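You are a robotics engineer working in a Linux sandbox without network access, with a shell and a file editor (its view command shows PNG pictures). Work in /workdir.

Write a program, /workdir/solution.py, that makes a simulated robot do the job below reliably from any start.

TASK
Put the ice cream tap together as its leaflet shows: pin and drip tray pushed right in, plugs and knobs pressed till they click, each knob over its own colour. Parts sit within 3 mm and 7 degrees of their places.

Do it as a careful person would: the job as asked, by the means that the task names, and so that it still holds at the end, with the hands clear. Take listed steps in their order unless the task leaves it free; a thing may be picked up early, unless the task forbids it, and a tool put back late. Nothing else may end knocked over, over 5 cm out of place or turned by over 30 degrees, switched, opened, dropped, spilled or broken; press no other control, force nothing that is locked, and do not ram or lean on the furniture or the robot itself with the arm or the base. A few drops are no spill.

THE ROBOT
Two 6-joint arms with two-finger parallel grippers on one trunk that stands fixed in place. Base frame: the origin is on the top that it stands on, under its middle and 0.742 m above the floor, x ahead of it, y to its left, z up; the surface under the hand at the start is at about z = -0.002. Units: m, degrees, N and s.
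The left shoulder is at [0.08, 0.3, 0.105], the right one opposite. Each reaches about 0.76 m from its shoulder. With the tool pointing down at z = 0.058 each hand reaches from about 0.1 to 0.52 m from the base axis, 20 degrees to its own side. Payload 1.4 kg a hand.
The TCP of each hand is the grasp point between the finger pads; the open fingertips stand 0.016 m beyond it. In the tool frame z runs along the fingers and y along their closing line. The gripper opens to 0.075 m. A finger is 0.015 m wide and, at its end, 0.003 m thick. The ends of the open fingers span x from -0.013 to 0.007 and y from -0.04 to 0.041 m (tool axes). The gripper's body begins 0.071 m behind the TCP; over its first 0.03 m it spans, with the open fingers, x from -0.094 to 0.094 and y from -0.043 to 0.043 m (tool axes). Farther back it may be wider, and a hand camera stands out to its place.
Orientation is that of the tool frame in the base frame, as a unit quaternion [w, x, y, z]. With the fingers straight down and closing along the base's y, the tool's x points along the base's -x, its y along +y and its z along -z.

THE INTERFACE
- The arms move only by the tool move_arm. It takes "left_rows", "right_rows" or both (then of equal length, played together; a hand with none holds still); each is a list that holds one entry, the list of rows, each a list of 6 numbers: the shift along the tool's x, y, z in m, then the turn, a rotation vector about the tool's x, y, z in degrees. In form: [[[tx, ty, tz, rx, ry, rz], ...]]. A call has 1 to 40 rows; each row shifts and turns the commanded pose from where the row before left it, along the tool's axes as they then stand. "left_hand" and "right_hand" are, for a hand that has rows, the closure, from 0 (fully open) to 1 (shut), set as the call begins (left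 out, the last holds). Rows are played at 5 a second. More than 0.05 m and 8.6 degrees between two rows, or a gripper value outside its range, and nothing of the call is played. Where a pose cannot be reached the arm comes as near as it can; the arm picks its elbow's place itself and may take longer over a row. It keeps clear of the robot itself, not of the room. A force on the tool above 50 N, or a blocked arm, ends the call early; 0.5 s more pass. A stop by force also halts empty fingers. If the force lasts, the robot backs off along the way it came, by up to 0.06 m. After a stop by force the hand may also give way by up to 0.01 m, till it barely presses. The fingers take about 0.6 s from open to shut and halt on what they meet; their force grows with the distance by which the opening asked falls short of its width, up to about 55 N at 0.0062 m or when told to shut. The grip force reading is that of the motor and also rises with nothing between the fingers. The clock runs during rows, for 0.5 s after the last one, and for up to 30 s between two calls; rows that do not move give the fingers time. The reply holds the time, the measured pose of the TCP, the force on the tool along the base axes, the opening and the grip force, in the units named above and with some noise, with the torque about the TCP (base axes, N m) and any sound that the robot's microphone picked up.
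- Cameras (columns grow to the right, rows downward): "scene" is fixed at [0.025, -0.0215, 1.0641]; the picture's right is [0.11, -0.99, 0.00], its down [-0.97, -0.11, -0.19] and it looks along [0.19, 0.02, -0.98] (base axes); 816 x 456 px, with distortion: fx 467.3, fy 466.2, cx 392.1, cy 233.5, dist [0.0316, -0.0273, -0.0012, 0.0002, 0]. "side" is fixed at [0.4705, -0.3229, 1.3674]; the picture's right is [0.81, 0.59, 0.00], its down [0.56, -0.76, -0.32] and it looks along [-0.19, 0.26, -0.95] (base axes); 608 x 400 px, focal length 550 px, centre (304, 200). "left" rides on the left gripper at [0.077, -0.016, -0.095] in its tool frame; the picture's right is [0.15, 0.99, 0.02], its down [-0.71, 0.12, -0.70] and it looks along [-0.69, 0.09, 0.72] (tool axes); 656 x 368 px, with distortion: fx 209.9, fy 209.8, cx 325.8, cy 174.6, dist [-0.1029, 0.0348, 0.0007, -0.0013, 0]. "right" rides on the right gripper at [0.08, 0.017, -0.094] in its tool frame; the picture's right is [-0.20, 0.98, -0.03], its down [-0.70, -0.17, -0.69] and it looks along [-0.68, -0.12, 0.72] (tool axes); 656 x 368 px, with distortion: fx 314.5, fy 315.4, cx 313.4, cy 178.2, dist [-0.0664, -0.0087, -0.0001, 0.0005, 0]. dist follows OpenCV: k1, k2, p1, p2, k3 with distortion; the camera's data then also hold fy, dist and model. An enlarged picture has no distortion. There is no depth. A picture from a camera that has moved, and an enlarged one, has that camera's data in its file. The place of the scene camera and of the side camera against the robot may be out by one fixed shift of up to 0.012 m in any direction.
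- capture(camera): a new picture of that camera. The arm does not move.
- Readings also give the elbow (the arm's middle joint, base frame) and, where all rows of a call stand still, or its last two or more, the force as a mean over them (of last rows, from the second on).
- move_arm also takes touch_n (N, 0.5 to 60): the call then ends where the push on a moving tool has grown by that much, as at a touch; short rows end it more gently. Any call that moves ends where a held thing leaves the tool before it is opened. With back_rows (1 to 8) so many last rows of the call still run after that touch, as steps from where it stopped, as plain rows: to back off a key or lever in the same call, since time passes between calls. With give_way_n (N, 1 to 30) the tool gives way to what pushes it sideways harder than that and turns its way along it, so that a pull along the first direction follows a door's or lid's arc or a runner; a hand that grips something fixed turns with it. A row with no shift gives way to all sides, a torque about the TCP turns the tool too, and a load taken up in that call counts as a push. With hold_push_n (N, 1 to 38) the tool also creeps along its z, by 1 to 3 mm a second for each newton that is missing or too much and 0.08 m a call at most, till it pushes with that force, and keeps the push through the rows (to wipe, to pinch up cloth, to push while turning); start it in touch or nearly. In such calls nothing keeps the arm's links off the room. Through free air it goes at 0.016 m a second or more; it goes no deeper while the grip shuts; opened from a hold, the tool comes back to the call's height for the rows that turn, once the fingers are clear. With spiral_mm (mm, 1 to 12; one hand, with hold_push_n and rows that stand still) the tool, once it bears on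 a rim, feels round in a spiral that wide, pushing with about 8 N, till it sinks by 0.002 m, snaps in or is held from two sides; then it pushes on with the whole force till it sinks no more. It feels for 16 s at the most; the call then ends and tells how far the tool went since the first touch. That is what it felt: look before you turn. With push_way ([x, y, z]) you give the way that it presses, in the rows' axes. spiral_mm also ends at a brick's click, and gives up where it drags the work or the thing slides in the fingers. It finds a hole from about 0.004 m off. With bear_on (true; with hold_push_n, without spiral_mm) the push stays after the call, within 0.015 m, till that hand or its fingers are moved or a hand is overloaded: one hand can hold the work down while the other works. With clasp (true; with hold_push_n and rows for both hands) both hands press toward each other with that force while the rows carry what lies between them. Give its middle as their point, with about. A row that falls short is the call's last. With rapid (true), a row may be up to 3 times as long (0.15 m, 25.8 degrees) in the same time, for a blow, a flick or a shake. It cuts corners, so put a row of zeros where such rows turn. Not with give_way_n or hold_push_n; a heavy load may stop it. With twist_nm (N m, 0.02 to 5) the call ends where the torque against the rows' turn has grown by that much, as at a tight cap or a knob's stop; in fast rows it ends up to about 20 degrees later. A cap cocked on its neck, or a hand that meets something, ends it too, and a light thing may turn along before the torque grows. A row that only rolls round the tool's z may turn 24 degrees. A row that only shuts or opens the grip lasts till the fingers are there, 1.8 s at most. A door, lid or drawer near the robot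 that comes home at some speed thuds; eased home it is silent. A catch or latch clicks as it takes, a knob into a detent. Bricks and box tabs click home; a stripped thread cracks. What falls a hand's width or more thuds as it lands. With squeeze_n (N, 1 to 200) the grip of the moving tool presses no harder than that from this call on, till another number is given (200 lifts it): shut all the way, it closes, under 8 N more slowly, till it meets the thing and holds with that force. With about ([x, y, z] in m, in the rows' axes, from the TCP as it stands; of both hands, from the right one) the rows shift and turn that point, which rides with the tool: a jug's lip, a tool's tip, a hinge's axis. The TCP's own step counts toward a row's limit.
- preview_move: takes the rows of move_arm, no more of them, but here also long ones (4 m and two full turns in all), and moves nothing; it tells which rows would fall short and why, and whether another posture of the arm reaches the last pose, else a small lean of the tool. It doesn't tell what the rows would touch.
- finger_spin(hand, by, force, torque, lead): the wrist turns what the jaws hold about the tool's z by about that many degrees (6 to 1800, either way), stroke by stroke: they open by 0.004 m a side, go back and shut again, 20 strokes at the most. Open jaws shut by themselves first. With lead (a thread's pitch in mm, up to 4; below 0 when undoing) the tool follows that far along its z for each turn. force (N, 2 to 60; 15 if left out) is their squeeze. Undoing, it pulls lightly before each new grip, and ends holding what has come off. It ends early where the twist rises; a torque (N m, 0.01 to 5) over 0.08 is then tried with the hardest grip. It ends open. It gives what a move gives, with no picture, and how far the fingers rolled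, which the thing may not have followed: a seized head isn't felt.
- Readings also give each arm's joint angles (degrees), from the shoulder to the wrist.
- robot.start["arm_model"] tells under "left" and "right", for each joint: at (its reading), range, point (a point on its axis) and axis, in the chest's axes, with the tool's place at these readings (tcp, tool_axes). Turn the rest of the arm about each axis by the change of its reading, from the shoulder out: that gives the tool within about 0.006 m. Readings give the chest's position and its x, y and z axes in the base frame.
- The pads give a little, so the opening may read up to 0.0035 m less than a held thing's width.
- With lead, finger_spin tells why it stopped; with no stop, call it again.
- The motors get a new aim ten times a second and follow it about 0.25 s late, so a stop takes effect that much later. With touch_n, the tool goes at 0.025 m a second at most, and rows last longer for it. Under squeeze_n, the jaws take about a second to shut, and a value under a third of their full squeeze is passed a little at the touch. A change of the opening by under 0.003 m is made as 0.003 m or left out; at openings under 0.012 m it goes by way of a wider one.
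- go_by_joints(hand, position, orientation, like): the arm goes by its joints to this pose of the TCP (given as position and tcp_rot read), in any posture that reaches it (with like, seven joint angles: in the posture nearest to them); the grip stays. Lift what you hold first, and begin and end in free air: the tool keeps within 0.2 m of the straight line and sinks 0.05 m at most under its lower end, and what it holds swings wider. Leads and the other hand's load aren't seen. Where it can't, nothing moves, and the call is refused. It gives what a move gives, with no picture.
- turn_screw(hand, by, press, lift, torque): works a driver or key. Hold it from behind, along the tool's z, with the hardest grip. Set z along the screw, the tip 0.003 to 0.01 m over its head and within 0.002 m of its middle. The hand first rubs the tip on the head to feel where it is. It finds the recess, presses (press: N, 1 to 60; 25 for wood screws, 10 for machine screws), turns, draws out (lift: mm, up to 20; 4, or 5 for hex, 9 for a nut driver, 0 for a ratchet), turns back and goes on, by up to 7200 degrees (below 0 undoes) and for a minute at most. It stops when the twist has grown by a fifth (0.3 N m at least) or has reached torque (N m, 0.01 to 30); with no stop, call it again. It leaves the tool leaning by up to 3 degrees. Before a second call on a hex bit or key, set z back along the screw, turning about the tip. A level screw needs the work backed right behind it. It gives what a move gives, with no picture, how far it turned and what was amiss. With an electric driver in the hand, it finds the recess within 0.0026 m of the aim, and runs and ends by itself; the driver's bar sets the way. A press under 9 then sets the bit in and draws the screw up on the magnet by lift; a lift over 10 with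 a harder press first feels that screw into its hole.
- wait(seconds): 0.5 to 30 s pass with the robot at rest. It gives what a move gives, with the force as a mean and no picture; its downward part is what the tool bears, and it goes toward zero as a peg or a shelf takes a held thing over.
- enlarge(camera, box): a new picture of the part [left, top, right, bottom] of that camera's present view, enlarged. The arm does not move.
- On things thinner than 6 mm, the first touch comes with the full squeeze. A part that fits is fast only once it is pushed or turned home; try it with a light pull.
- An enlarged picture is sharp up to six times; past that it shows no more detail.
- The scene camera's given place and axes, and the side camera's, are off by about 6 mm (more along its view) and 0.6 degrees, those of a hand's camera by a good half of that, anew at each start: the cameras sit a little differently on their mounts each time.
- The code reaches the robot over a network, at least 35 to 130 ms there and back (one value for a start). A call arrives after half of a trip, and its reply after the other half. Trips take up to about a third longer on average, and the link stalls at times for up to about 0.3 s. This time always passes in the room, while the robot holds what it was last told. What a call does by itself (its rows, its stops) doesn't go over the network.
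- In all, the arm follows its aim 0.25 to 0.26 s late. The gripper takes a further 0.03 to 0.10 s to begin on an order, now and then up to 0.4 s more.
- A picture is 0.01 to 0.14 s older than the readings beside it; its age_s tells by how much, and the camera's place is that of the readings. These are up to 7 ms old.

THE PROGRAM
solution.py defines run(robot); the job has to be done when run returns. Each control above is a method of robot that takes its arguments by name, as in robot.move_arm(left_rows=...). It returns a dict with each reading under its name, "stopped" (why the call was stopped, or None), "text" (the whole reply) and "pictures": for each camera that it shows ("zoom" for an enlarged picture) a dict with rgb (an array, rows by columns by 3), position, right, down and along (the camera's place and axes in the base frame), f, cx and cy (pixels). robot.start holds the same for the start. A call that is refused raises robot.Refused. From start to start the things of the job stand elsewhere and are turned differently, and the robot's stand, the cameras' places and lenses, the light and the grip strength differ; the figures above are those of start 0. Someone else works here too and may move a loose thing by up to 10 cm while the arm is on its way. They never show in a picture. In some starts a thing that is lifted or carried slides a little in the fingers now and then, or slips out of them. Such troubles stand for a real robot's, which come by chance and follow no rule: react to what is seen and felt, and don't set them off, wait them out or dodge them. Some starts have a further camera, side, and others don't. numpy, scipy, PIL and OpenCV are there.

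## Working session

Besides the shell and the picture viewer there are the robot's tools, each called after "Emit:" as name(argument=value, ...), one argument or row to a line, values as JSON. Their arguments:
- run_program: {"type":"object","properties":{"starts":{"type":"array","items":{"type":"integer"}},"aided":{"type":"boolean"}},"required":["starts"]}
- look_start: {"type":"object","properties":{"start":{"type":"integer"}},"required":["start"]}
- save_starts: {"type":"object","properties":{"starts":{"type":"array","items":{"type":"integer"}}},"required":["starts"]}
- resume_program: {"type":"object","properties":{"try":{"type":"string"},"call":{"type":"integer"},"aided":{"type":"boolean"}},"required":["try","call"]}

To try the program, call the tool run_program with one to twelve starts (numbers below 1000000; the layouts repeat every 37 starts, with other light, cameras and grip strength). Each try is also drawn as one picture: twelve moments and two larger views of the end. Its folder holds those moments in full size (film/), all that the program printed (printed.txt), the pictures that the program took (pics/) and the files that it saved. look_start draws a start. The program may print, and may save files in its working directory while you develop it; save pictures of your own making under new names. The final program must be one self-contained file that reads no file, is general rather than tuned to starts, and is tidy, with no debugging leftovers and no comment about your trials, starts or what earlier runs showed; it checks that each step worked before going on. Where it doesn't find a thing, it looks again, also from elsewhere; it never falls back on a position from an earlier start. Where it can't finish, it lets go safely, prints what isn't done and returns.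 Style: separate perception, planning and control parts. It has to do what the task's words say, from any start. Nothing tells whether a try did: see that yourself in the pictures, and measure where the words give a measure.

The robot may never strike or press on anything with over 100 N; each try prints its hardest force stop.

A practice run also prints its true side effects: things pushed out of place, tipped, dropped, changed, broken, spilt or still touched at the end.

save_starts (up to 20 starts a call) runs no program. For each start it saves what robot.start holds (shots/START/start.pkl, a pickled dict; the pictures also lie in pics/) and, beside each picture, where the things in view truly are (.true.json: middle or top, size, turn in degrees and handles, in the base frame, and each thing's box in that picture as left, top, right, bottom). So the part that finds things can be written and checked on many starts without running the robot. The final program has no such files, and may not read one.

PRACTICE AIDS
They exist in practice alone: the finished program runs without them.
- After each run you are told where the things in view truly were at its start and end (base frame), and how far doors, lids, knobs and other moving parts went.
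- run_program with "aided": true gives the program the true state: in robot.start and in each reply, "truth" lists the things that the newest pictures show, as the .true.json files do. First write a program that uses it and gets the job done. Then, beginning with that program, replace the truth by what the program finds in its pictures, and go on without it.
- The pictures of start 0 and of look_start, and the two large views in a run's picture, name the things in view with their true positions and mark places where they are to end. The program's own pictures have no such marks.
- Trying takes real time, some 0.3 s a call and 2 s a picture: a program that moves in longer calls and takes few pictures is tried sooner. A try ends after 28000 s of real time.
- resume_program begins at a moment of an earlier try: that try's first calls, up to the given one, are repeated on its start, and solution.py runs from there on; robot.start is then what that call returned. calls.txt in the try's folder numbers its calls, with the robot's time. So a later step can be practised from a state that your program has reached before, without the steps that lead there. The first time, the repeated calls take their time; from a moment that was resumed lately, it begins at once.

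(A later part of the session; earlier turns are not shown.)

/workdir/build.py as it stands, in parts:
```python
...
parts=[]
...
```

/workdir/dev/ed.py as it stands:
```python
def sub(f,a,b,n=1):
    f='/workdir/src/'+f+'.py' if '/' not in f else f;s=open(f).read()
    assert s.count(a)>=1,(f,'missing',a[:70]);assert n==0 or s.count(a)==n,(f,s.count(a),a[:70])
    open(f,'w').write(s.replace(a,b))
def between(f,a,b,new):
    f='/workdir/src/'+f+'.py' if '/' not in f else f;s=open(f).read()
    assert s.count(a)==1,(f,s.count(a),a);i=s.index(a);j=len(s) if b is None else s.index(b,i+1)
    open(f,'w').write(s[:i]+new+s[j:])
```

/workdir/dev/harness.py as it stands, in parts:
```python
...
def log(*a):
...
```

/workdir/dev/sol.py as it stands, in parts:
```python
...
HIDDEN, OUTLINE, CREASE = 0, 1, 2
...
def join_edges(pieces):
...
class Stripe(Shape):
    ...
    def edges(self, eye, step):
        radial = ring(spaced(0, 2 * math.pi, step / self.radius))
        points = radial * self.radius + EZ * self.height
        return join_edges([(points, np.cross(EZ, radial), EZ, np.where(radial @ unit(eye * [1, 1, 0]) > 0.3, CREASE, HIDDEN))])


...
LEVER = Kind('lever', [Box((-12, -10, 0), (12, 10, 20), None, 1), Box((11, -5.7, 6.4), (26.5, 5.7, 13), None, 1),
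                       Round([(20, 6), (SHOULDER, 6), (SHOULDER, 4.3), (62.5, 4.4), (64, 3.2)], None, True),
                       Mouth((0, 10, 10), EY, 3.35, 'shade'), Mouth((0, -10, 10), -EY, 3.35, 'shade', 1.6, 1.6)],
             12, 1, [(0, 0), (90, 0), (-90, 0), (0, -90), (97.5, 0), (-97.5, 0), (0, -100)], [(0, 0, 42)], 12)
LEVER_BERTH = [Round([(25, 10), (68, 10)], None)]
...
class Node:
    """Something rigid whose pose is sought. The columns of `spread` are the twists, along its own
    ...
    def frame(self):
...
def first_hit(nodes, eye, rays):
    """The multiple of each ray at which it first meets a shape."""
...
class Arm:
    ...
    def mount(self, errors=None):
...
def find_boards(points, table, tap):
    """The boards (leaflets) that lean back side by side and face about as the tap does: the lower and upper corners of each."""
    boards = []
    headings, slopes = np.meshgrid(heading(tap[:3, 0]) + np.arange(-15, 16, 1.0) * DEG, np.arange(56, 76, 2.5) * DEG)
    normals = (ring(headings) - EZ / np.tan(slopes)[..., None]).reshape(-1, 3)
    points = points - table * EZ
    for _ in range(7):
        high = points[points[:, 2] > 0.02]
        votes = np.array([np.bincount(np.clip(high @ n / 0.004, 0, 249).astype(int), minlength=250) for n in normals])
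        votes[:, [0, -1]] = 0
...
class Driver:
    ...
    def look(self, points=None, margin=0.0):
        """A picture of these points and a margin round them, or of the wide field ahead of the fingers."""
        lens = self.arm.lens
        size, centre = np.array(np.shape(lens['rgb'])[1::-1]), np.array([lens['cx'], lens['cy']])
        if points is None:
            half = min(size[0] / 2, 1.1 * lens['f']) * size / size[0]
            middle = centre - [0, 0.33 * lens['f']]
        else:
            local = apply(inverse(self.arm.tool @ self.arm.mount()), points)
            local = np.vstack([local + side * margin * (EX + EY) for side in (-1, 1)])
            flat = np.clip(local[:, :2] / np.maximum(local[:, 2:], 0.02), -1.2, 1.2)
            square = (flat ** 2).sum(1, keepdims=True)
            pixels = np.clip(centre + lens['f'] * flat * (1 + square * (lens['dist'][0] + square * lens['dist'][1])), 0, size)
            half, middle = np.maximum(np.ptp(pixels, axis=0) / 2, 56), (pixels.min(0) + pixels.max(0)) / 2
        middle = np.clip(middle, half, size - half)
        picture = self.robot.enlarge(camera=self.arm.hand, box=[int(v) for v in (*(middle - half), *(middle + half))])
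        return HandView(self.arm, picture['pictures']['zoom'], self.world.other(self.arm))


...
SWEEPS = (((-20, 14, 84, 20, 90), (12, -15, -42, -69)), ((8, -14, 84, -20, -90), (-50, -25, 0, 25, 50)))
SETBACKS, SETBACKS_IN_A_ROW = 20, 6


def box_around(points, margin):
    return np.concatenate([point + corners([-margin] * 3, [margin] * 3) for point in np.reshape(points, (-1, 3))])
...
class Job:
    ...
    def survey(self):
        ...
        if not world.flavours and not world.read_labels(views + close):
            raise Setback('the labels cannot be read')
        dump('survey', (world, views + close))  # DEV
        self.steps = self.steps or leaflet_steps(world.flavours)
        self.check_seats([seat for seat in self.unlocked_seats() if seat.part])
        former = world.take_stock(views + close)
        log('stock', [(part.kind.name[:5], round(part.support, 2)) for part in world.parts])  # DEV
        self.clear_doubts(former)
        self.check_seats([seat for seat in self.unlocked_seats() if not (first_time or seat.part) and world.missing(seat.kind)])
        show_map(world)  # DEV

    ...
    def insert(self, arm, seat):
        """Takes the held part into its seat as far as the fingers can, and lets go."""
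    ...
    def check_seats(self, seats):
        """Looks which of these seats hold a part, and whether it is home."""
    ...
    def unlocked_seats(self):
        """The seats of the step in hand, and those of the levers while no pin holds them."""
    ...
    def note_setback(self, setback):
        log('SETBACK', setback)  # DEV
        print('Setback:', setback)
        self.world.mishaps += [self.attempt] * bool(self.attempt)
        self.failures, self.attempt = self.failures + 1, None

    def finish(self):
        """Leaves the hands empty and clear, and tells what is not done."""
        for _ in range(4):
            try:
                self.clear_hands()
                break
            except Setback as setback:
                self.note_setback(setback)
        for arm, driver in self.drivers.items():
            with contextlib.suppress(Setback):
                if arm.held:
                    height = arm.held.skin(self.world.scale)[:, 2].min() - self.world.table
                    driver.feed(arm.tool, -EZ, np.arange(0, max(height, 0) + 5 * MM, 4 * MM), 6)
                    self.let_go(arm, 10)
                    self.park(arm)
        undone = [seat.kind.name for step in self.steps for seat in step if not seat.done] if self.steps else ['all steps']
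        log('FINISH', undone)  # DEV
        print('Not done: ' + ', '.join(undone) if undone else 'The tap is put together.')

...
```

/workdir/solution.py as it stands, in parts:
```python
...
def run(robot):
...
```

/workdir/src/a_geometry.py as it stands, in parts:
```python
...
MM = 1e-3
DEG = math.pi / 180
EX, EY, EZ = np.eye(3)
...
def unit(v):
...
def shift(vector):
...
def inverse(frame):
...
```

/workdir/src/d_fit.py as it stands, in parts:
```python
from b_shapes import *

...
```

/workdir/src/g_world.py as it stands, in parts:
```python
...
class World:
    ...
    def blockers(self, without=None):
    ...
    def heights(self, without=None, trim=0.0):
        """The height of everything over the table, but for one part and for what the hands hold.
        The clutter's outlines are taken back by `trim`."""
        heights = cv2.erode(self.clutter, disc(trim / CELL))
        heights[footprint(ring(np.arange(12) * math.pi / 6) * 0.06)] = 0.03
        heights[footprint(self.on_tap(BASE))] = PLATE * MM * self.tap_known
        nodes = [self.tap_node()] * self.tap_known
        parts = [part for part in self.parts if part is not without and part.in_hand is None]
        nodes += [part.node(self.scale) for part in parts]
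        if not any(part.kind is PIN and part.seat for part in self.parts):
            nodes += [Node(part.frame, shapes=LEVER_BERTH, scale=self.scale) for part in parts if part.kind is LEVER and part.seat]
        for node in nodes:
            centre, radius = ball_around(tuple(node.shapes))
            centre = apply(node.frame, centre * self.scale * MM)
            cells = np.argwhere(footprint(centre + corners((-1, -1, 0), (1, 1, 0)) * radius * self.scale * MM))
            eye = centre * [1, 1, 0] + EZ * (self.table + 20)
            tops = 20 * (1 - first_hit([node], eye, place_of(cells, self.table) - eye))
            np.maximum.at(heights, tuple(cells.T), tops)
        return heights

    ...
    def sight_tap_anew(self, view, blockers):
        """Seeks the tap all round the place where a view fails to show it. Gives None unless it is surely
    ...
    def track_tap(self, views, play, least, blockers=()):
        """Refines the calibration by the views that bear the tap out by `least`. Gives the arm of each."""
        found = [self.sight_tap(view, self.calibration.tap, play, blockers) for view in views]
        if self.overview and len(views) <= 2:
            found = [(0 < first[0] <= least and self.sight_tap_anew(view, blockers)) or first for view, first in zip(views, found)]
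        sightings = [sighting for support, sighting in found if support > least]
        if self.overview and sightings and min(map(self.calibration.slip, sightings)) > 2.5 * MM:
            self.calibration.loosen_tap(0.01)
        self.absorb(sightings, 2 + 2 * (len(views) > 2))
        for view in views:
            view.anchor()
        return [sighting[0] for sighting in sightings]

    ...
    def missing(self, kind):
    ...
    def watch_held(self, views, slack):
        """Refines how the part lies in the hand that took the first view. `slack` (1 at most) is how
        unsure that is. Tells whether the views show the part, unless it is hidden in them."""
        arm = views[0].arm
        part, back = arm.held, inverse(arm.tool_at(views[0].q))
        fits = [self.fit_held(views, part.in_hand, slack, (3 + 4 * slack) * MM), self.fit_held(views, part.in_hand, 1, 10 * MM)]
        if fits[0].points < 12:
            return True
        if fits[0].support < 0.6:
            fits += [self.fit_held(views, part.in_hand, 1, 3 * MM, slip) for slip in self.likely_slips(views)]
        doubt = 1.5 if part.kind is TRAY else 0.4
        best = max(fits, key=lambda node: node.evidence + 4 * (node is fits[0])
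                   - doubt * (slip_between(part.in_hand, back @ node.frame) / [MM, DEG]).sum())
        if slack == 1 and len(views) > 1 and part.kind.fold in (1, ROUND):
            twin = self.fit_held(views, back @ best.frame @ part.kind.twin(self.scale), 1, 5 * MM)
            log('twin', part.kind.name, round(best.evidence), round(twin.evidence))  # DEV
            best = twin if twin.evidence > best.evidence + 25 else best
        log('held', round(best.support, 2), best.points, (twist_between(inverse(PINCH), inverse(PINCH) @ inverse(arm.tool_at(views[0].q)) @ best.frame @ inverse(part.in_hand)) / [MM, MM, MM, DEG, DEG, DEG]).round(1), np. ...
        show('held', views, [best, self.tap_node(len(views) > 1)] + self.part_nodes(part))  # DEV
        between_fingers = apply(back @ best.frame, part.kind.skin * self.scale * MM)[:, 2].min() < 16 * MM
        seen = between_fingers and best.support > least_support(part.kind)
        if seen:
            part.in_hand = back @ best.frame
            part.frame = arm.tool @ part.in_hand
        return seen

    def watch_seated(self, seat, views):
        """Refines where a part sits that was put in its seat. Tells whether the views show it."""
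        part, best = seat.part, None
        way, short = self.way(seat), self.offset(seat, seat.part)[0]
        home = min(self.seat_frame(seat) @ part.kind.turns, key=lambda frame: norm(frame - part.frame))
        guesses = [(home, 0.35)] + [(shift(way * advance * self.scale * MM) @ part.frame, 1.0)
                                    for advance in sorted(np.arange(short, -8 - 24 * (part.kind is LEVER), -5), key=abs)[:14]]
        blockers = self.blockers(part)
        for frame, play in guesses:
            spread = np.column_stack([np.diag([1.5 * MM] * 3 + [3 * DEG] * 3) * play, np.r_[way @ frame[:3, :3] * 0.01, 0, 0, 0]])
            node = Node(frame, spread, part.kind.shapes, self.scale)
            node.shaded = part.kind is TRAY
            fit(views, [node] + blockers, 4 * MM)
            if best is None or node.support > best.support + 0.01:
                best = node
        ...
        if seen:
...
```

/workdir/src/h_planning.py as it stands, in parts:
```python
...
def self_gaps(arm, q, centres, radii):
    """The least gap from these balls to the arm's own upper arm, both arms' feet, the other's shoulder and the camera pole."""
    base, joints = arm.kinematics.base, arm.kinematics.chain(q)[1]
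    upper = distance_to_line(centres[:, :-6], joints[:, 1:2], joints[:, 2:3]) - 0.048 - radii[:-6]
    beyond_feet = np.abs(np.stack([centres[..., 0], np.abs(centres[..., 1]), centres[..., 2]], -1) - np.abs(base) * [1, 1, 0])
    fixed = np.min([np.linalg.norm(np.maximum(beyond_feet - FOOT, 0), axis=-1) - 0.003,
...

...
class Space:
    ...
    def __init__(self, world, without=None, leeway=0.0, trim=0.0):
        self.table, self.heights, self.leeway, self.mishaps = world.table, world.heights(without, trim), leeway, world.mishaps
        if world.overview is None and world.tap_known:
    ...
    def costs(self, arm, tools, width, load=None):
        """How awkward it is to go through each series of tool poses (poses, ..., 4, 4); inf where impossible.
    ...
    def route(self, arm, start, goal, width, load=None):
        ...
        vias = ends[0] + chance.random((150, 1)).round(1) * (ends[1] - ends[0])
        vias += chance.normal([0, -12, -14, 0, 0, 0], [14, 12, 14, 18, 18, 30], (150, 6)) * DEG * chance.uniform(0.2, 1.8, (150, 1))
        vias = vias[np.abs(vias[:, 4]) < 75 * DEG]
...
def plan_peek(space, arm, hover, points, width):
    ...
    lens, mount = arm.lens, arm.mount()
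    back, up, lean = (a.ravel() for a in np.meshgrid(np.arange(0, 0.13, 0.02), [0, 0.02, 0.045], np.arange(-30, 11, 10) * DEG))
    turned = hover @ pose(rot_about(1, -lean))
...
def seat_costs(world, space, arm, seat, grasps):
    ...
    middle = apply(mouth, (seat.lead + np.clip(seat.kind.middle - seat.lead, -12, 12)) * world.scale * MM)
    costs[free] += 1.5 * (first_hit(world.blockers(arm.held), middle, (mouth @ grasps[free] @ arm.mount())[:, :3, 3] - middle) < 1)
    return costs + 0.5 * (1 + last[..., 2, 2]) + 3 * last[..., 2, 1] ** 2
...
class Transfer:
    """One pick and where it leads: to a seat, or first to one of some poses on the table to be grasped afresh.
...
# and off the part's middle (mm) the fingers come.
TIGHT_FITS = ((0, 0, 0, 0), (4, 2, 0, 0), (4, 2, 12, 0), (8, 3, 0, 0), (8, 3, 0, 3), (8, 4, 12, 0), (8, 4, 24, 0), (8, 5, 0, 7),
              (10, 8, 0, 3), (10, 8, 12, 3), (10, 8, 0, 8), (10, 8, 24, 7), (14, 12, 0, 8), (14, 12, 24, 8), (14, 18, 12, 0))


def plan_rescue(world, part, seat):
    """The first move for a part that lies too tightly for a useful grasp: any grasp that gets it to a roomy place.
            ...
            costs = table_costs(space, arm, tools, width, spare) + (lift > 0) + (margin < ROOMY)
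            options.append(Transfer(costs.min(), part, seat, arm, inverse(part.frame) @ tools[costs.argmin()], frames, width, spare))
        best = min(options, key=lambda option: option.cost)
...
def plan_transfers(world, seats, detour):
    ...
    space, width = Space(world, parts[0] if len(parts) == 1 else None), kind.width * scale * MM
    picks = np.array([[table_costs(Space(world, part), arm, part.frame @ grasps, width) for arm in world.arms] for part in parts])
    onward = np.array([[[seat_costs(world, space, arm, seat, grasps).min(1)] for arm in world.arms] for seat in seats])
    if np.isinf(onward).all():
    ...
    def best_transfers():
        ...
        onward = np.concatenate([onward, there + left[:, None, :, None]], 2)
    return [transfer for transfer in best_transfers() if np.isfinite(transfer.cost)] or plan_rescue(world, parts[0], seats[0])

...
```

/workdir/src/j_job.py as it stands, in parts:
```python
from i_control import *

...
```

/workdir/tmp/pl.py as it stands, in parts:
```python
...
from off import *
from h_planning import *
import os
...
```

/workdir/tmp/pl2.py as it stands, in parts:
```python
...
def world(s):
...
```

```bash
cd /workdir && grep -n "Thread\|except\|seterr\|warnings" dev/harness.py; cat runs/030_*/printed.txt | sort | uniq -c | sort -rn | head; python3 - <<'E'
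import sys; sys.path.insert(0,'dev')
from ed import sub,between
s=open('src/a_geometry.py').read()
open('src/a_geometry.py','w').write('''"""Puts the ice cream tap together: valves, plugs, levers, pin, knobs and drip tray, in the leaflet's order.

Perception fits models of the tap and its parts to the pictures of the two hand cameras, and learns the
arms' errors from the same pictures. Planning picks grasps, regrasps, viewpoints and free ways. Control
carries them out in small steps and checks each result; after a setback it looks the bench over again.
"""

'''+s)
sub('b_shapes','''        return join_edges([(points, np.cross(EZ, radial), EZ, np.where(radial @ unit(eye * [1, 1, 0]) > 0.3, CREASE, HIDDEN))])''',
'''        codes = np.where(radial @ unit(eye * [1, 1, 0]) > 0.3, CREASE, HIDDEN)
        return join_edges([(points, np.cross(EZ, radial), EZ, codes)])''')
sub('f_table','''    """The boards (leaflets) that lean back side by side and face about as the tap does: the lower and upper corners of each."""''',
'''    """The lower and upper corners of the boards (leaflets) that lean back side by side and face about as the tap does."""''')
sub('g_world','''            nodes += [Node(part.frame, shapes=LEVER_BERTH, scale=self.scale) for part in parts if part.kind is LEVER and part.seat]''',
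'''            levers = [part for part in parts if part.kind is LEVER and part.seat]
            nodes += [Node(lever.frame, shapes=LEVER_BERTH, scale=self.scale) for lever in levers]''')
sub('g_world','''self.sight_tap_anew(view, blockers)) or first for view, first in zip(views, found)]''','''self.sight_tap_anew(view, blockers)) or first
                     for view, first in zip(views, found)]''')
sub('g_world','''(3 + 4 * slack) * MM), self.fit_held''','''(3 + 4 * slack) * MM),
                self.fit_held''')
sub('g_world','''        guesses = [(home, 0.35)] + [(shift(way * advance * self.scale * MM) @ part.frame, 1.0)
                                    for advance in sorted(np.arange(short, -8 - 24 * (part.kind is LEVER), -5), key=abs)[:14]]''',
'''        advances = sorted(np.arange(short, -8 - 24 * (part.kind is LEVER), -5), key=abs)[:14]
        guesses = [(home, 0.35)] + [(shift(way * advance * self.scale * MM) @ part.frame, 1.0) for advance in advances]''')
sub('g_world','''            spread = np.column_stack([np.diag([1.5 * MM] * 3 + [3 * DEG] * 3) * play, np.r_[way @ frame[:3, :3] * 0.01, 0, 0, 0]])''',
'''            slide = np.r_[way @ frame[:3, :3] * 0.01, 0, 0, 0]
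            spread = np.column_stack([np.diag([1.5 * MM] * 3 + [3 * DEG] * 3) * play, slide])''')
sub('h_planning','''    """The least gap from these balls to the arm's own upper arm, both arms' feet, the other's shoulder and the camera pole."""''',
'''    """The least gap from these balls to the own upper arm, both arms' feet, the other shoulder and the camera pole."""''')
sub('h_planning','''    beyond_feet = np.abs(np.stack([centres[..., 0], np.abs(centres[..., 1]), centres[..., 2]], -1) - np.abs(base) * [1, 1, 0])''',
'''    folded = np.stack([centres[..., 0], np.abs(centres[..., 1]), centres[..., 2]], -1)
    beyond_feet = np.abs(folded - np.abs(base) * [1, 1, 0])''')
sub('h_planning','''        self.table, self.heights, self.leeway, self.mishaps = world.table, world.heights(without, trim), leeway, world.mishaps''',
'''        self.table, self.leeway, self.mishaps = world.table, leeway, world.mishaps
        self.heights = world.heights(without, trim)''')
sub('h_planning','''        vias += chance.normal([0, -12, -14, 0, 0, 0], [14, 12, 14, 18, 18, 30], (150, 6)) * DEG * chance.uniform(0.2, 1.8, (150, 1))''',
'''        detours = chance.normal([0, -12, -14, 0, 0, 0], [14, 12, 14, 18, 18, 30], (150, 6)) * DEG
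        vias += detours * chance.uniform(0.2, 1.8, (150, 1))''')
sub('h_planning','''    back, up, lean = (a.ravel() for a in np.meshgrid(np.arange(0, 0.13, 0.02), [0, 0.02, 0.045], np.arange(-30, 11, 10) * DEG))''',
'''    back, up, lean = map(np.ravel, np.meshgrid(np.arange(0, 0.13, 0.02), [0, 0.02, 0.045], np.arange(-30, 11, 10) * DEG))''')
sub('h_planning','''    costs[free] += 1.5 * (first_hit(world.blockers(arm.held), middle, (mouth @ grasps[free] @ arm.mount())[:, :3, 3] - middle) < 1)''',
'''    eyes = (mouth @ grasps[free] @ arm.mount())[:, :3, 3]
    costs[free] += 1.5 * (first_hit(world.blockers(arm.held), middle, eyes - middle) < 1)''')
sub('h_planning','''(8, 4, 24, 0), (8, 5, 0, 7),
              (10, 8, 0, 3), (10, 8, 12, 3), (10, 8, 0, 8), (10, 8, 24, 7), (14, 12, 0, 8), (14, 12, 24, 8), (14, 18, 12, 0))''','''(8, 4, 24, 0),
              (8, 5, 0, 7), (10, 8, 0, 3), (10, 8, 12, 3), (10, 8, 0, 8), (10, 8, 24, 7),
              (14, 12, 0, 8), (14, 12, 24, 8), (14, 18, 12, 0))''')
sub('h_planning','''            options.append(Transfer(costs.min(), part, seat, arm, inverse(part.frame) @ tools[costs.argmin()], frames, width, spare))''',
'''            grasp = inverse(part.frame) @ tools[costs.argmin()]
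            options.append(Transfer(costs.min(), part, seat, arm, grasp, frames, width, spare))''')
sub('h_planning','''width) for arm in world.arms] for part in parts])''','''width) for arm in world.arms]
                      for part in parts])''')
sub('h_planning','''    return [transfer for transfer in best_transfers() if np.isfinite(transfer.cost)] or plan_rescue(world, parts[0], seats[0])''',
'''    possible = [transfer for transfer in best_transfers() if np.isfinite(transfer.cost)]
    return possible or plan_rescue(world, parts[0], seats[0])''')
sub('i_control','''            pixels = np.clip(centre + lens['f'] * flat * (1 + square * (lens['dist'][0] + square * lens['dist'][1])), 0, size)''',
'''            bent = flat * (1 + square * (lens['dist'][0] + square * lens['dist'][1]))
            pixels = np.clip(centre + lens['f'] * bent, 0, size)''')
sub('j_job','''        self.check_seats([seat for seat in self.unlocked_seats() if not (first_time or seat.part) and world.missing(seat.kind)])''',
'''        if not first_time:
            self.check_seats([seat for seat in self.unlocked_seats() if not seat.part and world.missing(seat.kind)])''')
sub('j_job','''SETBACKS, SETBACKS_IN_A_ROW = 20, 6
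''','''SETBACKS, SETBACKS_IN_A_ROW = 20, 6
# A picture with too little in it can make a fit fail. That is taken like any other setback.
TROUBLES = (Setback, ValueError, IndexError, cv2.error)
''')
sub('j_job','''            except Setback as setback:
                self.note_setback(setback)''','''            except TROUBLES as setback:
                self.note_setback(setback)''',2)
sub('j_job','''        log('SETBACK', setback)  # DEV''','''        log('SETBACK', setback, '' if isinstance(setback, Setback) else __import__('traceback').format_exc())  # DEV''')
E
python3 build.py final
```

```text
108:    cv2.setNumThreads(1)
124:            except Setback as e:
129:    except SystemExit:
131:    except Exception:
     12 The tap is put together.
      2 Setback: the plug is not where it was
      2 Setback: the plug cannot be seated as it is held
      1 Setback: the right arm was stopped: stopped in row 3 (right hand): the held thing left the tool; the commanded pose is now the measured one
      1 Setback: the plug is not seen in the fingers
      1 Setback: the left arm was stopped: stopped in row 17 (left hand): the held thing left the tool; the commanded pose is now the measured one
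      1 Setback: the fingers missed the berry knob
      1 Setback: the cocoa knob is not where it was
      1 Setback: the cocoa knob cannot be seated as it is held
2907 lines
unused ['_']
long []
```

```bash
cd /workdir && python3 - <<'E'
import sys; sys.path.insert(0,'dev')
from ed import sub
sub('j_job','''def run(robot):
''','''def run(robot):
    cv2.setNumThreads(1)
''')
E
python3 build.py final && cp -r src /tmp/src_031 && cp solution.py tmp/final_031.py
```

```text
2908 lines
unused ['_']
long []
```

Emit:
run_program(
  starts=[20,21,22,23,24,25,26,27,28,29,30,31],
)

```text
start 20: the program ran to its end; ended at 1318 s after 919 calls; force stops 0; side effects: none; picture: runs/031_start20/film.png
truly, at the start (base frame, m): draw valve middle [0.246, 0.161, 0.039], turned 101.0 degrees; draw lever middle [0.316, 0.114, 0.028], turned 69.0 degrees; draw valve middle [0.319, -0.173, 0.039], turned -166.0 degrees; draw lever middle [0.15, -0.122, 0.028], turned 124.0 degrees; draw valve middle [0.192, 0.135, 0.039], turned 1.0 degrees; draw lever middle [0.489, 0.005, 0.028], turned 39.0 degrees; pivot pin middle [0.425, -0.223, 0.002], turned -151.0 degrees; drip tray middle [0.174, 0.028, 0.006], turned 118.0 degrees; lever knob middle [0.389, 0.115, 0.013], turned 69.0 degrees; lever knob middle [0.397, 0.222, 0.008], turned 6.0 degrees; lever knob middle [0.365, 0.275, 0.008], turned 34.0 degrees; bleed plug middle [0.271, -0.178, 0.015], turned 133.0 degrees; bleed plug middle [0.266, 0.239, 0.006], turned 5.0 degrees; sump filter middle [0.364, 0.345, 0.023], turned 86.0 degrees; pump roller middle [0.372, -0.357, 0.007], turned 59.0 degrees; thumb nut middle [0.316, -0.433, 0.095], turned -73.0 degrees
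truly, at the end (base frame, m): draw valve middle [0.384, 0.028, 0.101], turned 116.0 degrees; draw lever middle [0.358, 0.027, 0.142], turned -85.0 degrees; draw valve middle [0.392, -0.08, 0.101], turned 148.0 degrees; draw lever middle [0.362, -0.028, 0.142], turned -85.0 degrees; draw valve middle [0.388, -0.026, 0.101], turned -46.0 degrees; draw lever middle [0.367, -0.082, 0.142], turned -86.0 degrees; pivot pin middle [0.356, -0.043, 0.119], turned -85.0 degrees; drip tray middle [0.346, -0.03, 0.014], turned 95.0 degrees; lever knob middle [0.35, 0.026, 0.183], turned 158.0 degrees; lever knob middle [0.355, -0.028, 0.183], turned 154.0 degrees; lever knob middle [0.36, -0.083, 0.183], turned 149.0 degrees; bleed plug middle [0.432, -0.077, 0.107], turned 178.0 degrees; bleed plug middle [0.423, 0.032, 0.107], turned 81.0 degrees; thumb nut middle [0.316, -0.433, 0.095], turned -73.0 degrees; pump cover middle [0.333, -0.487, 0.069], turned -73.0 degrees; roller retainer middle [0.338, -0.486, 0.07], turned -73.0 degrees
The tap is put together.

start 21: the program ran to its end; ended at 1460 s after 966 calls; force stops 0; side effects: none; picture: runs/031_start21/film.png
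truly, at the start (base frame, m): draw valve middle [0.438, -0.096, 0.035], turned -55.0 degrees; draw lever middle [0.356, -0.106, 0.025], turned 98.0 degrees; draw valve middle [0.136, 0.202, 0.035], turned 155.0 degrees; draw lever middle [0.159, -0.182, 0.025], turned -166.0 degrees; draw valve middle [0.38, 0.401, 0.035], turned -47.0 degrees; draw lever middle [0.274, 0.352, 0.025], turned -17.0 degrees; pivot pin middle [0.394, -0.134, 0.001], turned -171.0 degrees; drip tray middle [0.218, 0.14, 0.005], turned -89.0 degrees; lever knob middle [0.378, 0.246, 0.011], turned 48.0 degrees; lever knob middle [0.447, 0.226, 0.007], turned -111.0 degrees; lever knob middle [0.483, 0.261, 0.007], turned 142.0 degrees; bleed plug middle [0.285, 0.286, 0.005], turned 155.0 degrees; bleed plug middle [0.542, 0.395, 0.005], turned -129.0 degrees; leaflet middle [0.486, -0.381, 0.128], turned -93.0 degrees; sump filter middle [0.455, 0.393, 0.025], turned 45.0 degrees; thumb nut middle [0.23, -0.289, 0.101], turned -106.0 degrees
truly, at the end (base frame, m): draw valve middle [0.416, 0.015, 0.093], turned -41.0 degrees; draw lever middle [0.389, 0.065, 0.131], turned -86.0 degrees; draw valve middle [0.409, 0.117, 0.093], turned -175.0 degrees; draw lever middle [0.392, 0.013, 0.131], turned -86.0 degrees; draw valve middle [0.413, 0.066, 0.093], turned -10.0 degrees; draw lever middle [0.385, 0.116, 0.131], turned -86.0 degrees; pivot pin middle [0.383, 0.049, 0.11], turned -86.0 degrees; drip tray middle [0.373, 0.064, 0.012], turned -86.0 degrees; lever knob middle [0.378, 0.115, 0.169], turned 13.0 degrees; lever knob middle [0.382, 0.064, 0.169], turned -171.0 degrees; lever knob middle [0.386, 0.013, 0.169], turned -163.0 degrees; bleed plug middle [0.446, 0.12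, 0.099], turned 89.0 degrees; bleed plug middle [0.453, 0.018, 0.099], turned -106.0 degrees; thumb nut middle [0.196, -0.407, 0.101], turned -106.0 degrees; thumb nut middle [0.23, -0.289, 0.101], turned -106.0 degrees; pump cover middle [0.213, -0.348, 0.074], turned -106.0 degrees
The tap is put together.

start 22: the program ran to its end; ended at 1526 s after 997 calls; force stops 0; side effects: none; picture: runs/031_start22/film.png
truly, at the start (base frame, m): draw valve middle [0.177, 0.061, 0.039], turned -91.0 degrees; draw lever middle [0.436, 0.235, 0.028], turned -157.0 degrees; draw valve middle [0.252, -0.059, 0.039], turned 154.0 degrees; draw lever middle [0.266, 0.08, 0.028], turned 5.0 degrees; draw valve middle [0.495, -0.118, 0.039], turned -69.0 degrees; draw lever middle [0.323, -0.164, 0.028], turned -6.0 degrees; pivot pin middle [0.351, -0.228, 0.004], turned 178.0 degrees; drip tray middle [0.15, -0.14, 0.007], turned -13.0 degrees; lever knob middle [0.254, 0.227, 0.01], turned 163.0 degrees; lever knob middle [0.435, 0.126, 0.01], turned -156.0 degrees; lever knob middle [0.373, 0.217, 0.01], turned 110.0 degrees; bleed plug middle [0.188, -0.032, 0.016], turned 82.0 degrees; bleed plug middle [0.328, 0.134, 0.007], turned -27.0 degrees; spindle nut middle [0.365, 0.334, 0.007], turned 69.0 degrees; sump filter middle [0.469, 0.324, 0.024], turned 101.0 degrees; rinse jet middle [0.339, 0.395, 0.007], turned 112.0 degrees
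truly, at the end (base frame, m): draw valve middle [0.384, 0.037, 0.098], turned -57.0 degrees; draw lever middle [0.36, 0.037, 0.137], turned -91.0 degrees; draw valve middle [0.382, -0.069, 0.098], turned 105.0 degrees; draw lever middle [0.357, -0.068, 0.137], turned -91.0 degrees; draw valve middle [0.383, -0.016, 0.098], turned -125.0 degrees; draw lever middle [0.358, -0.016, 0.137], turned -91.0 degrees; pivot pin middle [0.351, -0.029, 0.116], turned -91.0 degrees; drip tray middle [0.343, -0.017, 0.015], turned 89.0 degrees; lever knob middle [0.353, 0.037, 0.177], turned 164.0 degrees; lever knob middle [0.351, -0.016, 0.177], turned -141.0 degrees; lever knob middle [0.35, -0.068, 0.177], turned 149.0 degrees; bleed plug middle [0.42, -0.069, 0.104], turned 40.0 degrees; bleed plug middle [0.422, 0.036, 0.104], turned 1.0 degrees; thumb nut middle [0.258, -0.399, 0.1], turned -76.0 degrees; pump cover middle [0.272, -0.456, 0.073], turned -76.0 degrees; thumb nut middle [0.286, -0.514, 0.1], turned -76.0 degrees
Setback: the plug is not where it was
The tap is put together.

start 23: the program ran to its end; ended at 1316 s after 905 calls; force stops 0; side effects: none; picture: runs/031_start23/film.png
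truly, at the start (base frame, m): draw valve middle [0.156, 0.132, 0.032], turned -151.0 degrees; draw lever middle [0.426, 0.321, 0.021], turned -114.0 degrees; draw valve middle [0.24, 0.209, 0.032], turned 150.0 degrees; draw lever middle [0.235, -0.191, 0.021], turned -46.0 degrees; draw valve middle [0.52, -0.144, 0.032], turned -75.0 degrees; draw lever middle [0.487, 0.115, 0.021], turned -115.0 degrees; pivot pin middle [0.42, -0.177, -0.003], turned -172.0 degrees; drip tray middle [0.172, -0.054, 0.0], turned -87.0 degrees; lever knob middle [0.3, 0.153, 0.003], turned 107.0 degrees; lever knob middle [0.342, 0.219, 0.003], turned -11.0 degrees; lever knob middle [0.348, 0.14, 0.003], turned 106.0 degrees; bleed plug middle [0.253, 0.274, 0.0], turned 104.0 degrees; bleed plug middle [0.372, 0.312, 0.0], turned 144.0 degrees; thumb nut middle [0.306, -0.384, 0.096], turned -61.0 degrees; pump roller middle [0.311, -0.296, 0.003], turned 94.0 degrees; pump roller middle [0.357, -0.426, 0.05], turned 119.0 degrees
truly, at the end (base frame, m): draw valve middle [0.414, -0.044, 0.09], turned 98.0 degrees; draw lever middle [0.374, 0.056, 0.129], turned -81.0 degrees; draw valve middle [0.398, 0.06, 0.09], turned 150.0 degrees; draw lever middle [0.382, 0.004, 0.129], turned -81.0 degrees; draw valve middle [0.406, 0.008, 0.09], turned -64.0 degrees; draw lever middle [0.39, -0.047, 0.129], turned -81.0 degrees; pivot pin middle [0.377, -0.01, 0.108], turned -81.0 degrees; drip tray middle [0.366, 0.003, 0.008], turned -81.0 degrees; lever knob middle [0.367, 0.055, 0.168], turned 84.0 degrees; lever knob middle [0.376, 0.003, 0.168], turned 173.0 degrees; lever knob middle [0.383, -0.048, 0.168], turned -170.0 degrees; bleed plug middle [0.435, 0.066, 0.097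], turned 81.0 degrees; bleed plug middle [0.452, -0.038, 0.097], turned -105.0 degrees; thumb nut middle [0.306, -0.384, 0.096], turned -61.0 degrees; pump cover middle [0.336, -0.437, 0.069], turned -61.0 degrees; thumb nut middle [0.366, -0.491, 0.096], turned -61.0 degrees
The tap is put together.

start 24: the program ran to its end; ended at 1284 s after 938 calls; force stops 0; side effects: none; picture: runs/031_start24/film.png
truly, at the start (base frame, m): draw valve middle [0.367, 0.172, 0.033], turned 55.0 degrees; draw lever middle [0.31, -0.24, 0.022], turned -137.0 degrees; draw valve middle [0.437, 0.159, 0.033], turned -163.0 degrees; draw lever middle [0.206, -0.155, 0.022], turned 45.0 degrees; draw valve middle [0.429, -0.107, 0.033], turned -98.0 degrees; draw lever middle [0.475, 0.355, 0.022], turned -164.0 degrees; pivot pin middle [0.366, -0.186, -0.003], turned -173.0 degrees; drip tray middle [0.144, 0.042, 0.0], turned -67.0 degrees; lever knob middle [0.365, 0.257, 0.003], turned -47.0 degrees; lever knob middle [0.47, 0.282, 0.003], turned 50.0 degrees; lever knob middle [0.166, 0.207, 0.003], turned 52.0 degrees; bleed plug middle [0.244, 0.293, 0.001], turned -93.0 degrees; bleed plug middle [0.249, 0.219, 0.001], turned 59.0 degrees; thumb nut middle [0.268, -0.387, 0.094], turned -91.0 degrees; sump filter middle [0.397, 0.437, 0.017], turned 97.0 degrees; leaflet middle [0.538, -0.414, 0.123], turned -84.0 degrees
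truly, at the end (base frame, m): draw valve middle [0.387, 0.077, 0.095], turned 128.0 degrees; draw lever middle [0.366, 0.021, 0.136], turned -84.0 degrees; draw valve middle [0.392, 0.023, 0.095], turned -62.0 degrees; draw lever middle [0.372, -0.033, 0.136], turned -84.0 degrees; draw valve middle [0.398, -0.031, 0.095], turned -178.0 degrees; draw lever middle [0.361, 0.075, 0.136], turned -84.0 degrees; pivot pin middle [0.361, 0.006, 0.113], turned -84.0 degrees; drip tray middle [0.351, 0.021, 0.008], turned -84.0 degrees; lever knob middle [0.353, 0.074, 0.176], turned 110.0 degrees; lever knob middle [0.359, 0.02, 0.176], turned 156.0 degrees; lever knob middle [0.365, -0.034, 0.176], turned 66.0 degrees; bleed plug middle [0.437, -0.027, 0.101], turned -109.0 degrees; bleed plug middle [0.426, 0.082, 0.101], turned 93.0 degrees; thumb nut middle [0.268, -0.387, 0.094], turned -91.0 degrees; pump cover middle [0.268, -0.447, 0.067], turned -91.0 degrees; thumb nut middle [0.267, -0.507, 0.094], turned -91.0 degrees
The tap is put together.

start 25: the program ran to its end; ended at 1506 s after 1013 calls; force stops 0; side effects: none; picture: runs/031_start25/film.png
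truly, at the start (base frame, m): draw valve middle [0.087, -0.013, 0.039], turned 39.0 degrees; draw lever middle [0.139, 0.233, 0.027], turned 177.0 degrees; draw valve middle [0.219, -0.174, 0.039], turned -75.0 degrees; draw lever middle [0.231, -0.221, 0.027], turned 94.0 degrees; draw valve middle [0.436, -0.05, 0.039], turned 121.0 degrees; draw lever middle [0.336, 0.135, 0.027], turned 77.0 degrees; pivot pin middle [0.329, -0.271, 0.0], turned -173.0 degrees; drip tray middle [0.174, -0.043, 0.004], turned -80.0 degrees; lever knob middle [0.171, 0.105, 0.011], turned 90.0 degrees; lever knob middle [0.241, 0.087, 0.007], turned 15.0 degrees; lever knob middle [0.278, 0.192, 0.007], turned -79.0 degrees; bleed plug middle [0.133, 0.157, 0.004], turned 117.0 degrees; bleed plug middle [0.381, 0.247, 0.004], turned -80.0 degrees; sump filter middle [0.353, 0.321, 0.024], turned 86.0 degrees; rinse jet middle [0.301, 0.387, 0.003], turned 53.0 degrees; thumb nut middle [0.218, -0.456, 0.093], turned -63.0 degrees
truly, at the end (base frame, m): draw valve middle [0.332, -0.052, 0.104], turned -122.0 degrees; draw lever middle [0.297, 0.002, 0.147], turned -82.0 degrees; draw valve middle [0.324, 0.005, 0.104], turned -153.0 degrees; draw lever middle [0.314, -0.113, 0.147], turned -82.0 degrees; draw valve middle [0.341, -0.109, 0.104], turned 28.0 degrees; draw lever middle [0.306, -0.055, 0.147], turned -82.0 degrees; pivot pin middle [0.3, -0.072, 0.124], turned -82.0 degrees; drip tray middle [0.289, -0.058, 0.013], turned -82.0 degrees; lever knob middle [0.289, 0.001, 0.19], turned 59.0 degrees; lever knob middle [0.298, -0.056, 0.19], turned 84.0 degrees; lever knob middle [0.307, -0.114, 0.19], turned 158.0 degrees; bleed plug middle [0.366, 0.011, 0.111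], turned 83.0 degrees; bleed plug middle [0.383, -0.103, 0.111], turned 74.0 degrees; thumb nut middle [0.218, -0.456, 0.093], turned -63.0 degrees; pump cover middle [0.244, -0.507, 0.068], turned -63.0 degrees; roller retainer middle [0.249, -0.505, 0.069], turned -63.0 degrees
The tap is put together.

start 26: the program ran to its end; ended at 1473 s after 1025 calls; force stops 0; side effects: none; picture: runs/031_start26/film.png
truly, at the start (base frame, m): draw valve middle [0.114, 0.113, 0.033], turned -117.0 degrees; draw lever middle [0.31, -0.091, 0.023], turned -5.0 degrees; draw valve middle [0.269, 0.37, 0.033], turned -105.0 degrees; draw lever middle [0.207, -0.203, 0.023], turned -134.0 degrees; draw valve middle [0.478, 0.127, 0.033], turned -119.0 degrees; draw lever middle [0.419, -0.082, 0.023], turned 42.0 degrees; pivot pin middle [0.346, -0.156, -0.001], turned -175.0 degrees; drip tray middle [0.176, -0.02, 0.002], turned 10.0 degrees; lever knob middle [0.488, 0.301, 0.004], turned 141.0 degrees; lever knob middle [0.429, 0.231, 0.004], turned 25.0 degrees; lever knob middle [0.113, 0.212, 0.004], turned 90.0 degrees; bleed plug middle [0.3, 0.271, 0.002], turned -177.0 degrees; bleed plug middle [0.532, 0.347, 0.002], turned 45.0 degrees; thumb nut middle [0.241, -0.34, 0.092], turned -66.0 degrees; pump cover middle [0.264, -0.393, 0.066], turned -66.0 degrees; pump roller middle [0.285, -0.384, 0.048], turned 114.0 degrees
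truly, at the end (base frame, m): draw valve middle [0.379, -0.002, 0.092], turned -75.0 degrees; draw lever middle [0.356, 0.103, 0.131], turned -92.0 degrees; draw valve middle [0.38, 0.05, 0.092], turned -150.0 degrees; draw lever middle [0.354, -0.001, 0.131], turned -92.0 degrees; draw valve middle [0.381, 0.102, 0.092], turned -107.0 degrees; draw lever middle [0.355, 0.051, 0.131], turned -92.0 degrees; pivot pin middle [0.348, 0.037, 0.11], turned -91.0 degrees; drip tray middle [0.34, 0.051, 0.01], turned -92.0 degrees; lever knob middle [0.349, 0.103, 0.17], turned 91.0 degrees; lever knob middle [0.348, 0.051, 0.17], turned 163.0 degrees; lever knob middle [0.347, -0.001, 0.17], turned -168.0 degrees; bleed plug middle [0.416, -0.003, 0.098], turned -70.0 degrees; bleed plug middle [0.419, 0.101, 0.098], turned 69.0 degrees; thumb nut middle [0.287, -0.445, 0.092], turned -66.0 degrees; thumb nut middle [0.241, -0.34, 0.092], turned -66.0 degrees; pump cover middle [0.264, -0.393, 0.066], turned -66.0 degrees
The tap is put together.

start 27: the program ran to its end; ended at 1428 s after 994 calls; force stops 0; side effects: none; picture: runs/031_start27/film.png
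truly, at the start (base frame, m): draw valve middle [0.262, -0.062, 0.038], turned 175.0 degrees; draw lever middle [0.151, -0.071, 0.027], turned -161.0 degrees; draw valve middle [0.455, 0.159, 0.038], turned 21.0 degrees; draw lever middle [0.385, 0.282, 0.027], turned -172.0 degrees; draw valve middle [0.227, -0.026, 0.038], turned 138.0 degrees; draw lever middle [0.443, 0.112, 0.027], turned 18.0 degrees; pivot pin middle [0.382, -0.138, 0.003], turned 178.0 degrees; drip tray middle [0.119, 0.043, 0.006], turned 110.0 degrees; lever knob middle [0.354, 0.201, 0.013], turned 89.0 degrees; lever knob middle [0.298, 0.295, 0.009], turned -94.0 degrees; lever knob middle [0.229, 0.113, 0.009], turned -155.0 degrees; bleed plug middle [0.143, 0.3, 0.007], turned 92.0 degrees; bleed plug middle [0.321, 0.23, 0.007], turned 42.0 degrees; pump roller middle [0.334, -0.293, 0.008], turned 134.0 degrees; sump filter middle [0.385, 0.388, 0.024], turned 93.0 degrees; thumb nut middle [0.275, -0.371, 0.099], turned -64.0 degrees
truly, at the end (base frame, m): draw valve middle [0.376, -0.002, 0.097], turned 167.0 degrees; draw lever middle [0.352, -0.007, 0.136], turned -79.0 degrees; draw valve middle [0.366, 0.049, 0.097], turned 112.0 degrees; draw lever middle [0.333, 0.096, 0.136], turned -80.0 degrees; draw valve middle [0.357, 0.1, 0.097], turned -160.0 degrees; draw lever middle [0.342, 0.045, 0.136], turned -79.0 degrees; pivot pin middle [0.338, 0.03, 0.114], turned -80.0 degrees; drip tray middle [0.327, 0.042, 0.014], turned 101.0 degrees; lever knob middle [0.326, 0.095, 0.175], turned 167.0 degrees; lever knob middle [0.335, 0.044, 0.175], turned 160.0 degrees; lever knob middle [0.345, -0.008, 0.175], turned 160.0 degrees; bleed plug middle [0.394, 0.107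, 0.103], turned 101.0 degrees; bleed plug middle [0.413, 0.005, 0.103], turned 74.0 degrees; thumb nut middle [0.275, -0.371, 0.099], turned -64.0 degrees; thumb nut middle [0.326, -0.477, 0.099], turned -64.0 degrees; pump cover middle [0.3, -0.424, 0.072], turned -64.0 degrees
The tap is put together.

start 28: the program ran to its end; ended at 1431 s after 961 calls; force stops 0; side effects: none; picture: runs/031_start28/film.png
truly, at the start (base frame, m): draw valve middle [0.221, 0.171, 0.04], turned 172.0 degrees; draw lever middle [0.196, 0.12, 0.029], turned 5.0 degrees; draw valve middle [0.497, -0.008, 0.04], turned -5.0 degrees; draw lever middle [0.244, -0.215, 0.029], turned 75.0 degrees; draw valve middle [0.375, 0.176, 0.04], turned 41.0 degrees; draw lever middle [0.449, 0.364, 0.029], turned 177.0 degrees; pivot pin middle [0.424, -0.168, 0.004], turned -154.0 degrees; drip tray middle [0.177, -0.015, 0.007], turned -74.0 degrees; lever knob middle [0.275, 0.173, 0.01], turned -63.0 degrees; lever knob middle [0.331, 0.219, 0.01], turned 172.0 degrees; lever knob middle [0.349, 0.269, 0.01], turned -104.0 degrees; bleed plug middle [0.253, 0.281, 0.008], turned 18.0 degrees; bleed plug middle [0.312, 0.328, 0.008], turned 53.0 degrees; thumb nut middle [0.322, -0.369, 0.104], turned -52.0 degrees; sump filter middle [0.376, 0.362, 0.024], turned 122.0 degrees; pump roller middle [0.379, -0.402, 0.058], turned 128.0 degrees
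truly, at the end (base frame, m): draw valve middle [0.404, -0.02, 0.102], turned 94.0 degrees; draw lever middle [0.379, -0.026, 0.143], turned -76.0 degrees; draw valve middle [0.39, 0.033, 0.102], turned 106.0 degrees; draw lever middle [0.366, 0.027, 0.143], turned -76.0 degrees; draw valve middle [0.377, 0.086, 0.102], turned 135.0 degrees; draw lever middle [0.352, 0.08, 0.143], turned -76.0 degrees; pivot pin middle [0.362, 0.012, 0.12], turned -76.0 degrees; drip tray middle [0.35, 0.024, 0.015], turned -76.0 degrees; lever knob middle [0.345, 0.078, 0.184], turned 130.0 degrees; lever knob middle [0.359, 0.025, 0.184], turned -166.0 degrees; lever knob middle [0.372, -0.028, 0.184], turned 164.0 degrees; bleed plug middle [0.416, 0.096, 0.109], turned 88.0 degrees; bleed plug middle [0.442, -0.01, 0.109], turned 76.0 degrees; thumb nut middle [0.322, -0.369, 0.104], turned -52.0 degrees; pump cover middle [0.36, -0.417, 0.077], turned -52.0 degrees; roller retainer middle [0.365, -0.413, 0.078], turned -52.0 degrees
Setback: the left arm cannot reach there
The tap is put together.

start 29: the program ran to its end; ended at 1510 s after 1039 calls; force stops 0; side effects: pizza leaflet was pushed out of place; dose leaflet was pushed out of place; picture: runs/031_start29/film.png
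truly, at the start (base frame, m): draw valve middle [0.091, -0.08, 0.042], turned 48.0 degrees; draw lever middle [0.138, 0.049, 0.031], turned -1.0 degrees; draw valve middle [0.154, -0.242, 0.042], turned -70.0 degrees; draw lever middle [0.402, 0.125, 0.031], turned 180.0 degrees; draw valve middle [0.447, -0.069, 0.042], turned -134.0 degrees; draw lever middle [0.253, 0.213, 0.031], turned 71.0 degrees; pivot pin middle [0.291, -0.264, 0.004], turned 178.0 degrees; drip tray middle [0.202, -0.021, 0.007], turned -100.0 degrees; lever knob middle [0.305, 0.082, 0.01], turned 85.0 degrees; lever knob middle [0.225, 0.151, 0.01], turned -67.0 degrees; lever knob middle [0.513, 0.162, 0.01], turned 142.0 degrees; bleed plug middle [0.334, 0.217, 0.008], turned 37.0 degrees; bleed plug middle [0.425, 0.206, 0.008], turned 124.0 degrees; spindle nut middle [0.402, 0.303, 0.007], turned 113.0 degrees; rinse jet middle [0.439, 0.349, 0.006], turned 86.0 degrees; spacer sleeve middle [0.343, 0.357, 0.011], turned 71.0 degrees
truly, at the end (base frame, m): draw valve middle [0.336, -0.133, 0.108], turned -90.0 degrees; draw lever middle [0.309, -0.128, 0.151], turned -103.0 degrees; draw valve middle [0.348, -0.077, 0.108], turned -128.0 degrees; draw lever middle [0.334, -0.015, 0.151], turned -102.0 degrees; draw valve middle [0.361, -0.021, 0.108], turned 27.0 degrees; draw lever middle [0.321, -0.071, 0.151], turned -102.0 degrees; pivot pin middle [0.311, -0.085, 0.127], turned -102.0 degrees; drip tray middle [0.305, -0.066, 0.016], turned -102.0 degrees; lever knob middle [0.327, -0.013, 0.194], turned 93.0 degrees; lever knob middle [0.314, -0.069, 0.194], turned 138.0 degrees; lever knob middle [0.302, -0.126, 0.194], turned 109.0 degrees; bleed plug middle [0.377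, -0.142, 0.115], turned -104.0 degrees; bleed plug middle [0.402, -0.029, 0.115], turned 78.0 degrees; thumb nut middle [0.125, -0.441, 0.101], turned -104.0 degrees; pump cover middle [0.111, -0.499, 0.074], turned -104.0 degrees; roller retainer middle [0.117, -0.501, 0.075], turned -104.0 degrees
The tap is put together.

start 30: the program ran to its end; ended at 1823 s after 1131 calls; force stops 0; side effects: none; picture: runs/031_start30/film.png
truly, at the start (base frame, m): draw valve middle [0.207, 0.041, 0.038], turned -108.0 degrees; draw lever middle [0.103, -0.015, 0.027], turned -132.0 degrees; draw valve middle [0.233, -0.027, 0.038], turned -180.0 degrees; draw lever middle [0.385, -0.198, 0.027], turned 93.0 degrees; draw valve middle [0.13, 0.103, 0.038], turned 66.0 degrees; draw lever middle [0.441, -0.247, 0.027], turned -171.0 degrees; pivot pin middle [0.324, -0.271, 0.001], turned -176.0 degrees; drip tray middle [0.173, -0.113, 0.005], turned 177.0 degrees; lever knob middle [0.515, 0.191, 0.007], turned 98.0 degrees; lever knob middle [0.307, 0.201, 0.007], turned -114.0 degrees; lever knob middle [0.416, 0.079, 0.007], turned -83.0 degrees; bleed plug middle [0.344, 0.124, 0.005], turned -72.0 degrees; bleed plug middle [0.275, 0.145, 0.014], turned 55.0 degrees; sump filter middle [0.438, 0.333, 0.022], turned 73.0 degrees; spindle nut middle [0.329, 0.322, 0.004], turned 68.0 degrees; rinse jet middle [0.388, 0.371, 0.004], turned 118.0 degrees
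truly, at the end (base frame, m): draw valve middle [0.369, -0.059, 0.101], turned 152.0 degrees; draw lever middle [0.346, -0.002, 0.142], turned -94.0 degrees; draw valve middle [0.372, -0.003, 0.101], turned -137.0 degrees; draw lever middle [0.338, -0.113, 0.142], turned -94.0 degrees; draw valve middle [0.364, -0.114, 0.101], turned -42.0 degrees; draw lever middle [0.342, -0.058, 0.142], turned -93.0 degrees; pivot pin middle [0.334, -0.071, 0.119], turned -94.0 degrees; drip tray middle [0.326, -0.055, 0.013], turned -94.0 degrees; lever knob middle [0.339, -0.002, 0.184], turned 104.0 degrees; lever knob middle [0.335, -0.057, 0.184], turned 144.0 degrees; lever knob middle [0.331, -0.112, 0.184], turned -143.0 degrees; bleed plug middle [0.412, -0.007, 0.107], turned 117.0 degrees; bleed plug middle [0.405, -0.117, 0.107], turned -9.0 degrees; thumb nut middle [0.223, -0.445, 0.094], turned -142.0 degrees; pump cover middle [0.178, -0.481, 0.069], turned -142.0 degrees; roller retainer middle [0.181, -0.485, 0.069], turned -142.0 degrees
Setback: the plug cannot be seated as it is held
The tap is put together.

start 31: the program ran to its end; ended at 2003 s after 1200 calls; force stops 0; side effects: none; picture: runs/031_start31/film.png
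truly, at the start (base frame, m): draw valve middle [0.411, -0.148, 0.034], turned 91.0 degrees; draw lever middle [0.481, -0.037, 0.023], turned -99.0 degrees; draw valve middle [0.21, 0.112, 0.034], turned -114.0 degrees; draw lever middle [0.368, 0.212, 0.023], turned -84.0 degrees; draw valve middle [0.147, 0.171, 0.034], turned 15.0 degrees; draw lever middle [0.496, 0.287, 0.023], turned 170.0 degrees; pivot pin middle [0.299, -0.211, -0.001], turned 164.0 degrees; drip tray middle [0.167, -0.051, 0.003], turned 13.0 degrees; lever knob middle [0.313, 0.184, 0.009], turned 66.0 degrees; lever knob middle [0.382, 0.279, 0.005], turned -16.0 degrees; lever knob middle [0.577, 0.251, 0.005], turned -53.0 degrees; bleed plug middle [0.216, 0.27, 0.003], turned -127.0 degrees; bleed plug middle [0.433, 0.191, 0.003], turned 79.0 degrees; spindle nut middle [0.428, 0.333, 0.002], turned 87.0 degrees; thumb nut middle [0.211, -0.373, 0.096], turned -112.0 degrees; pump roller middle [0.196, -0.311, 0.005], turned 19.0 degrees
truly, at the end (base frame, m): draw valve middle [0.379, -0.06, 0.093], turned 13.0 degrees; draw lever middle [0.355, -0.055, 0.132], turned -102.0 degrees; draw valve middle [0.39, -0.009, 0.093], turned -99.0 degrees; draw lever middle [0.366, -0.005, 0.132], turned -102.0 degrees; draw valve middle [0.401, 0.042, 0.093], turned 31.0 degrees; draw lever middle [0.378, 0.047, 0.132], turned -103.0 degrees; pivot pin middle [0.357, -0.016, 0.11], turned -103.0 degrees; drip tray middle [0.352, 0.001, 0.01], turned 78.0 degrees; lever knob middle [0.371, 0.048, 0.17], turned 79.0 degrees; lever knob middle [0.36, -0.003, 0.17], turned 135.0 degrees; lever knob middle [0.348, -0.054, 0.17], turned 127.0 degrees; bleed plug middle [0.439, 0.033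, 0.099], turned 101.0 degrees; bleed plug middle [0.416, -0.069, 0.099], turned -93.0 degrees; thumb nut middle [0.211, -0.373, 0.096], turned -112.0 degrees; pump cover middle [0.189, -0.428, 0.069], turned -112.0 degrees; roller retainer middle [0.195, -0.43, 0.07], turned -112.0 degrees
Setback: the plug is not where it was
Setback: a part is not in sight
The tap is put together.
```

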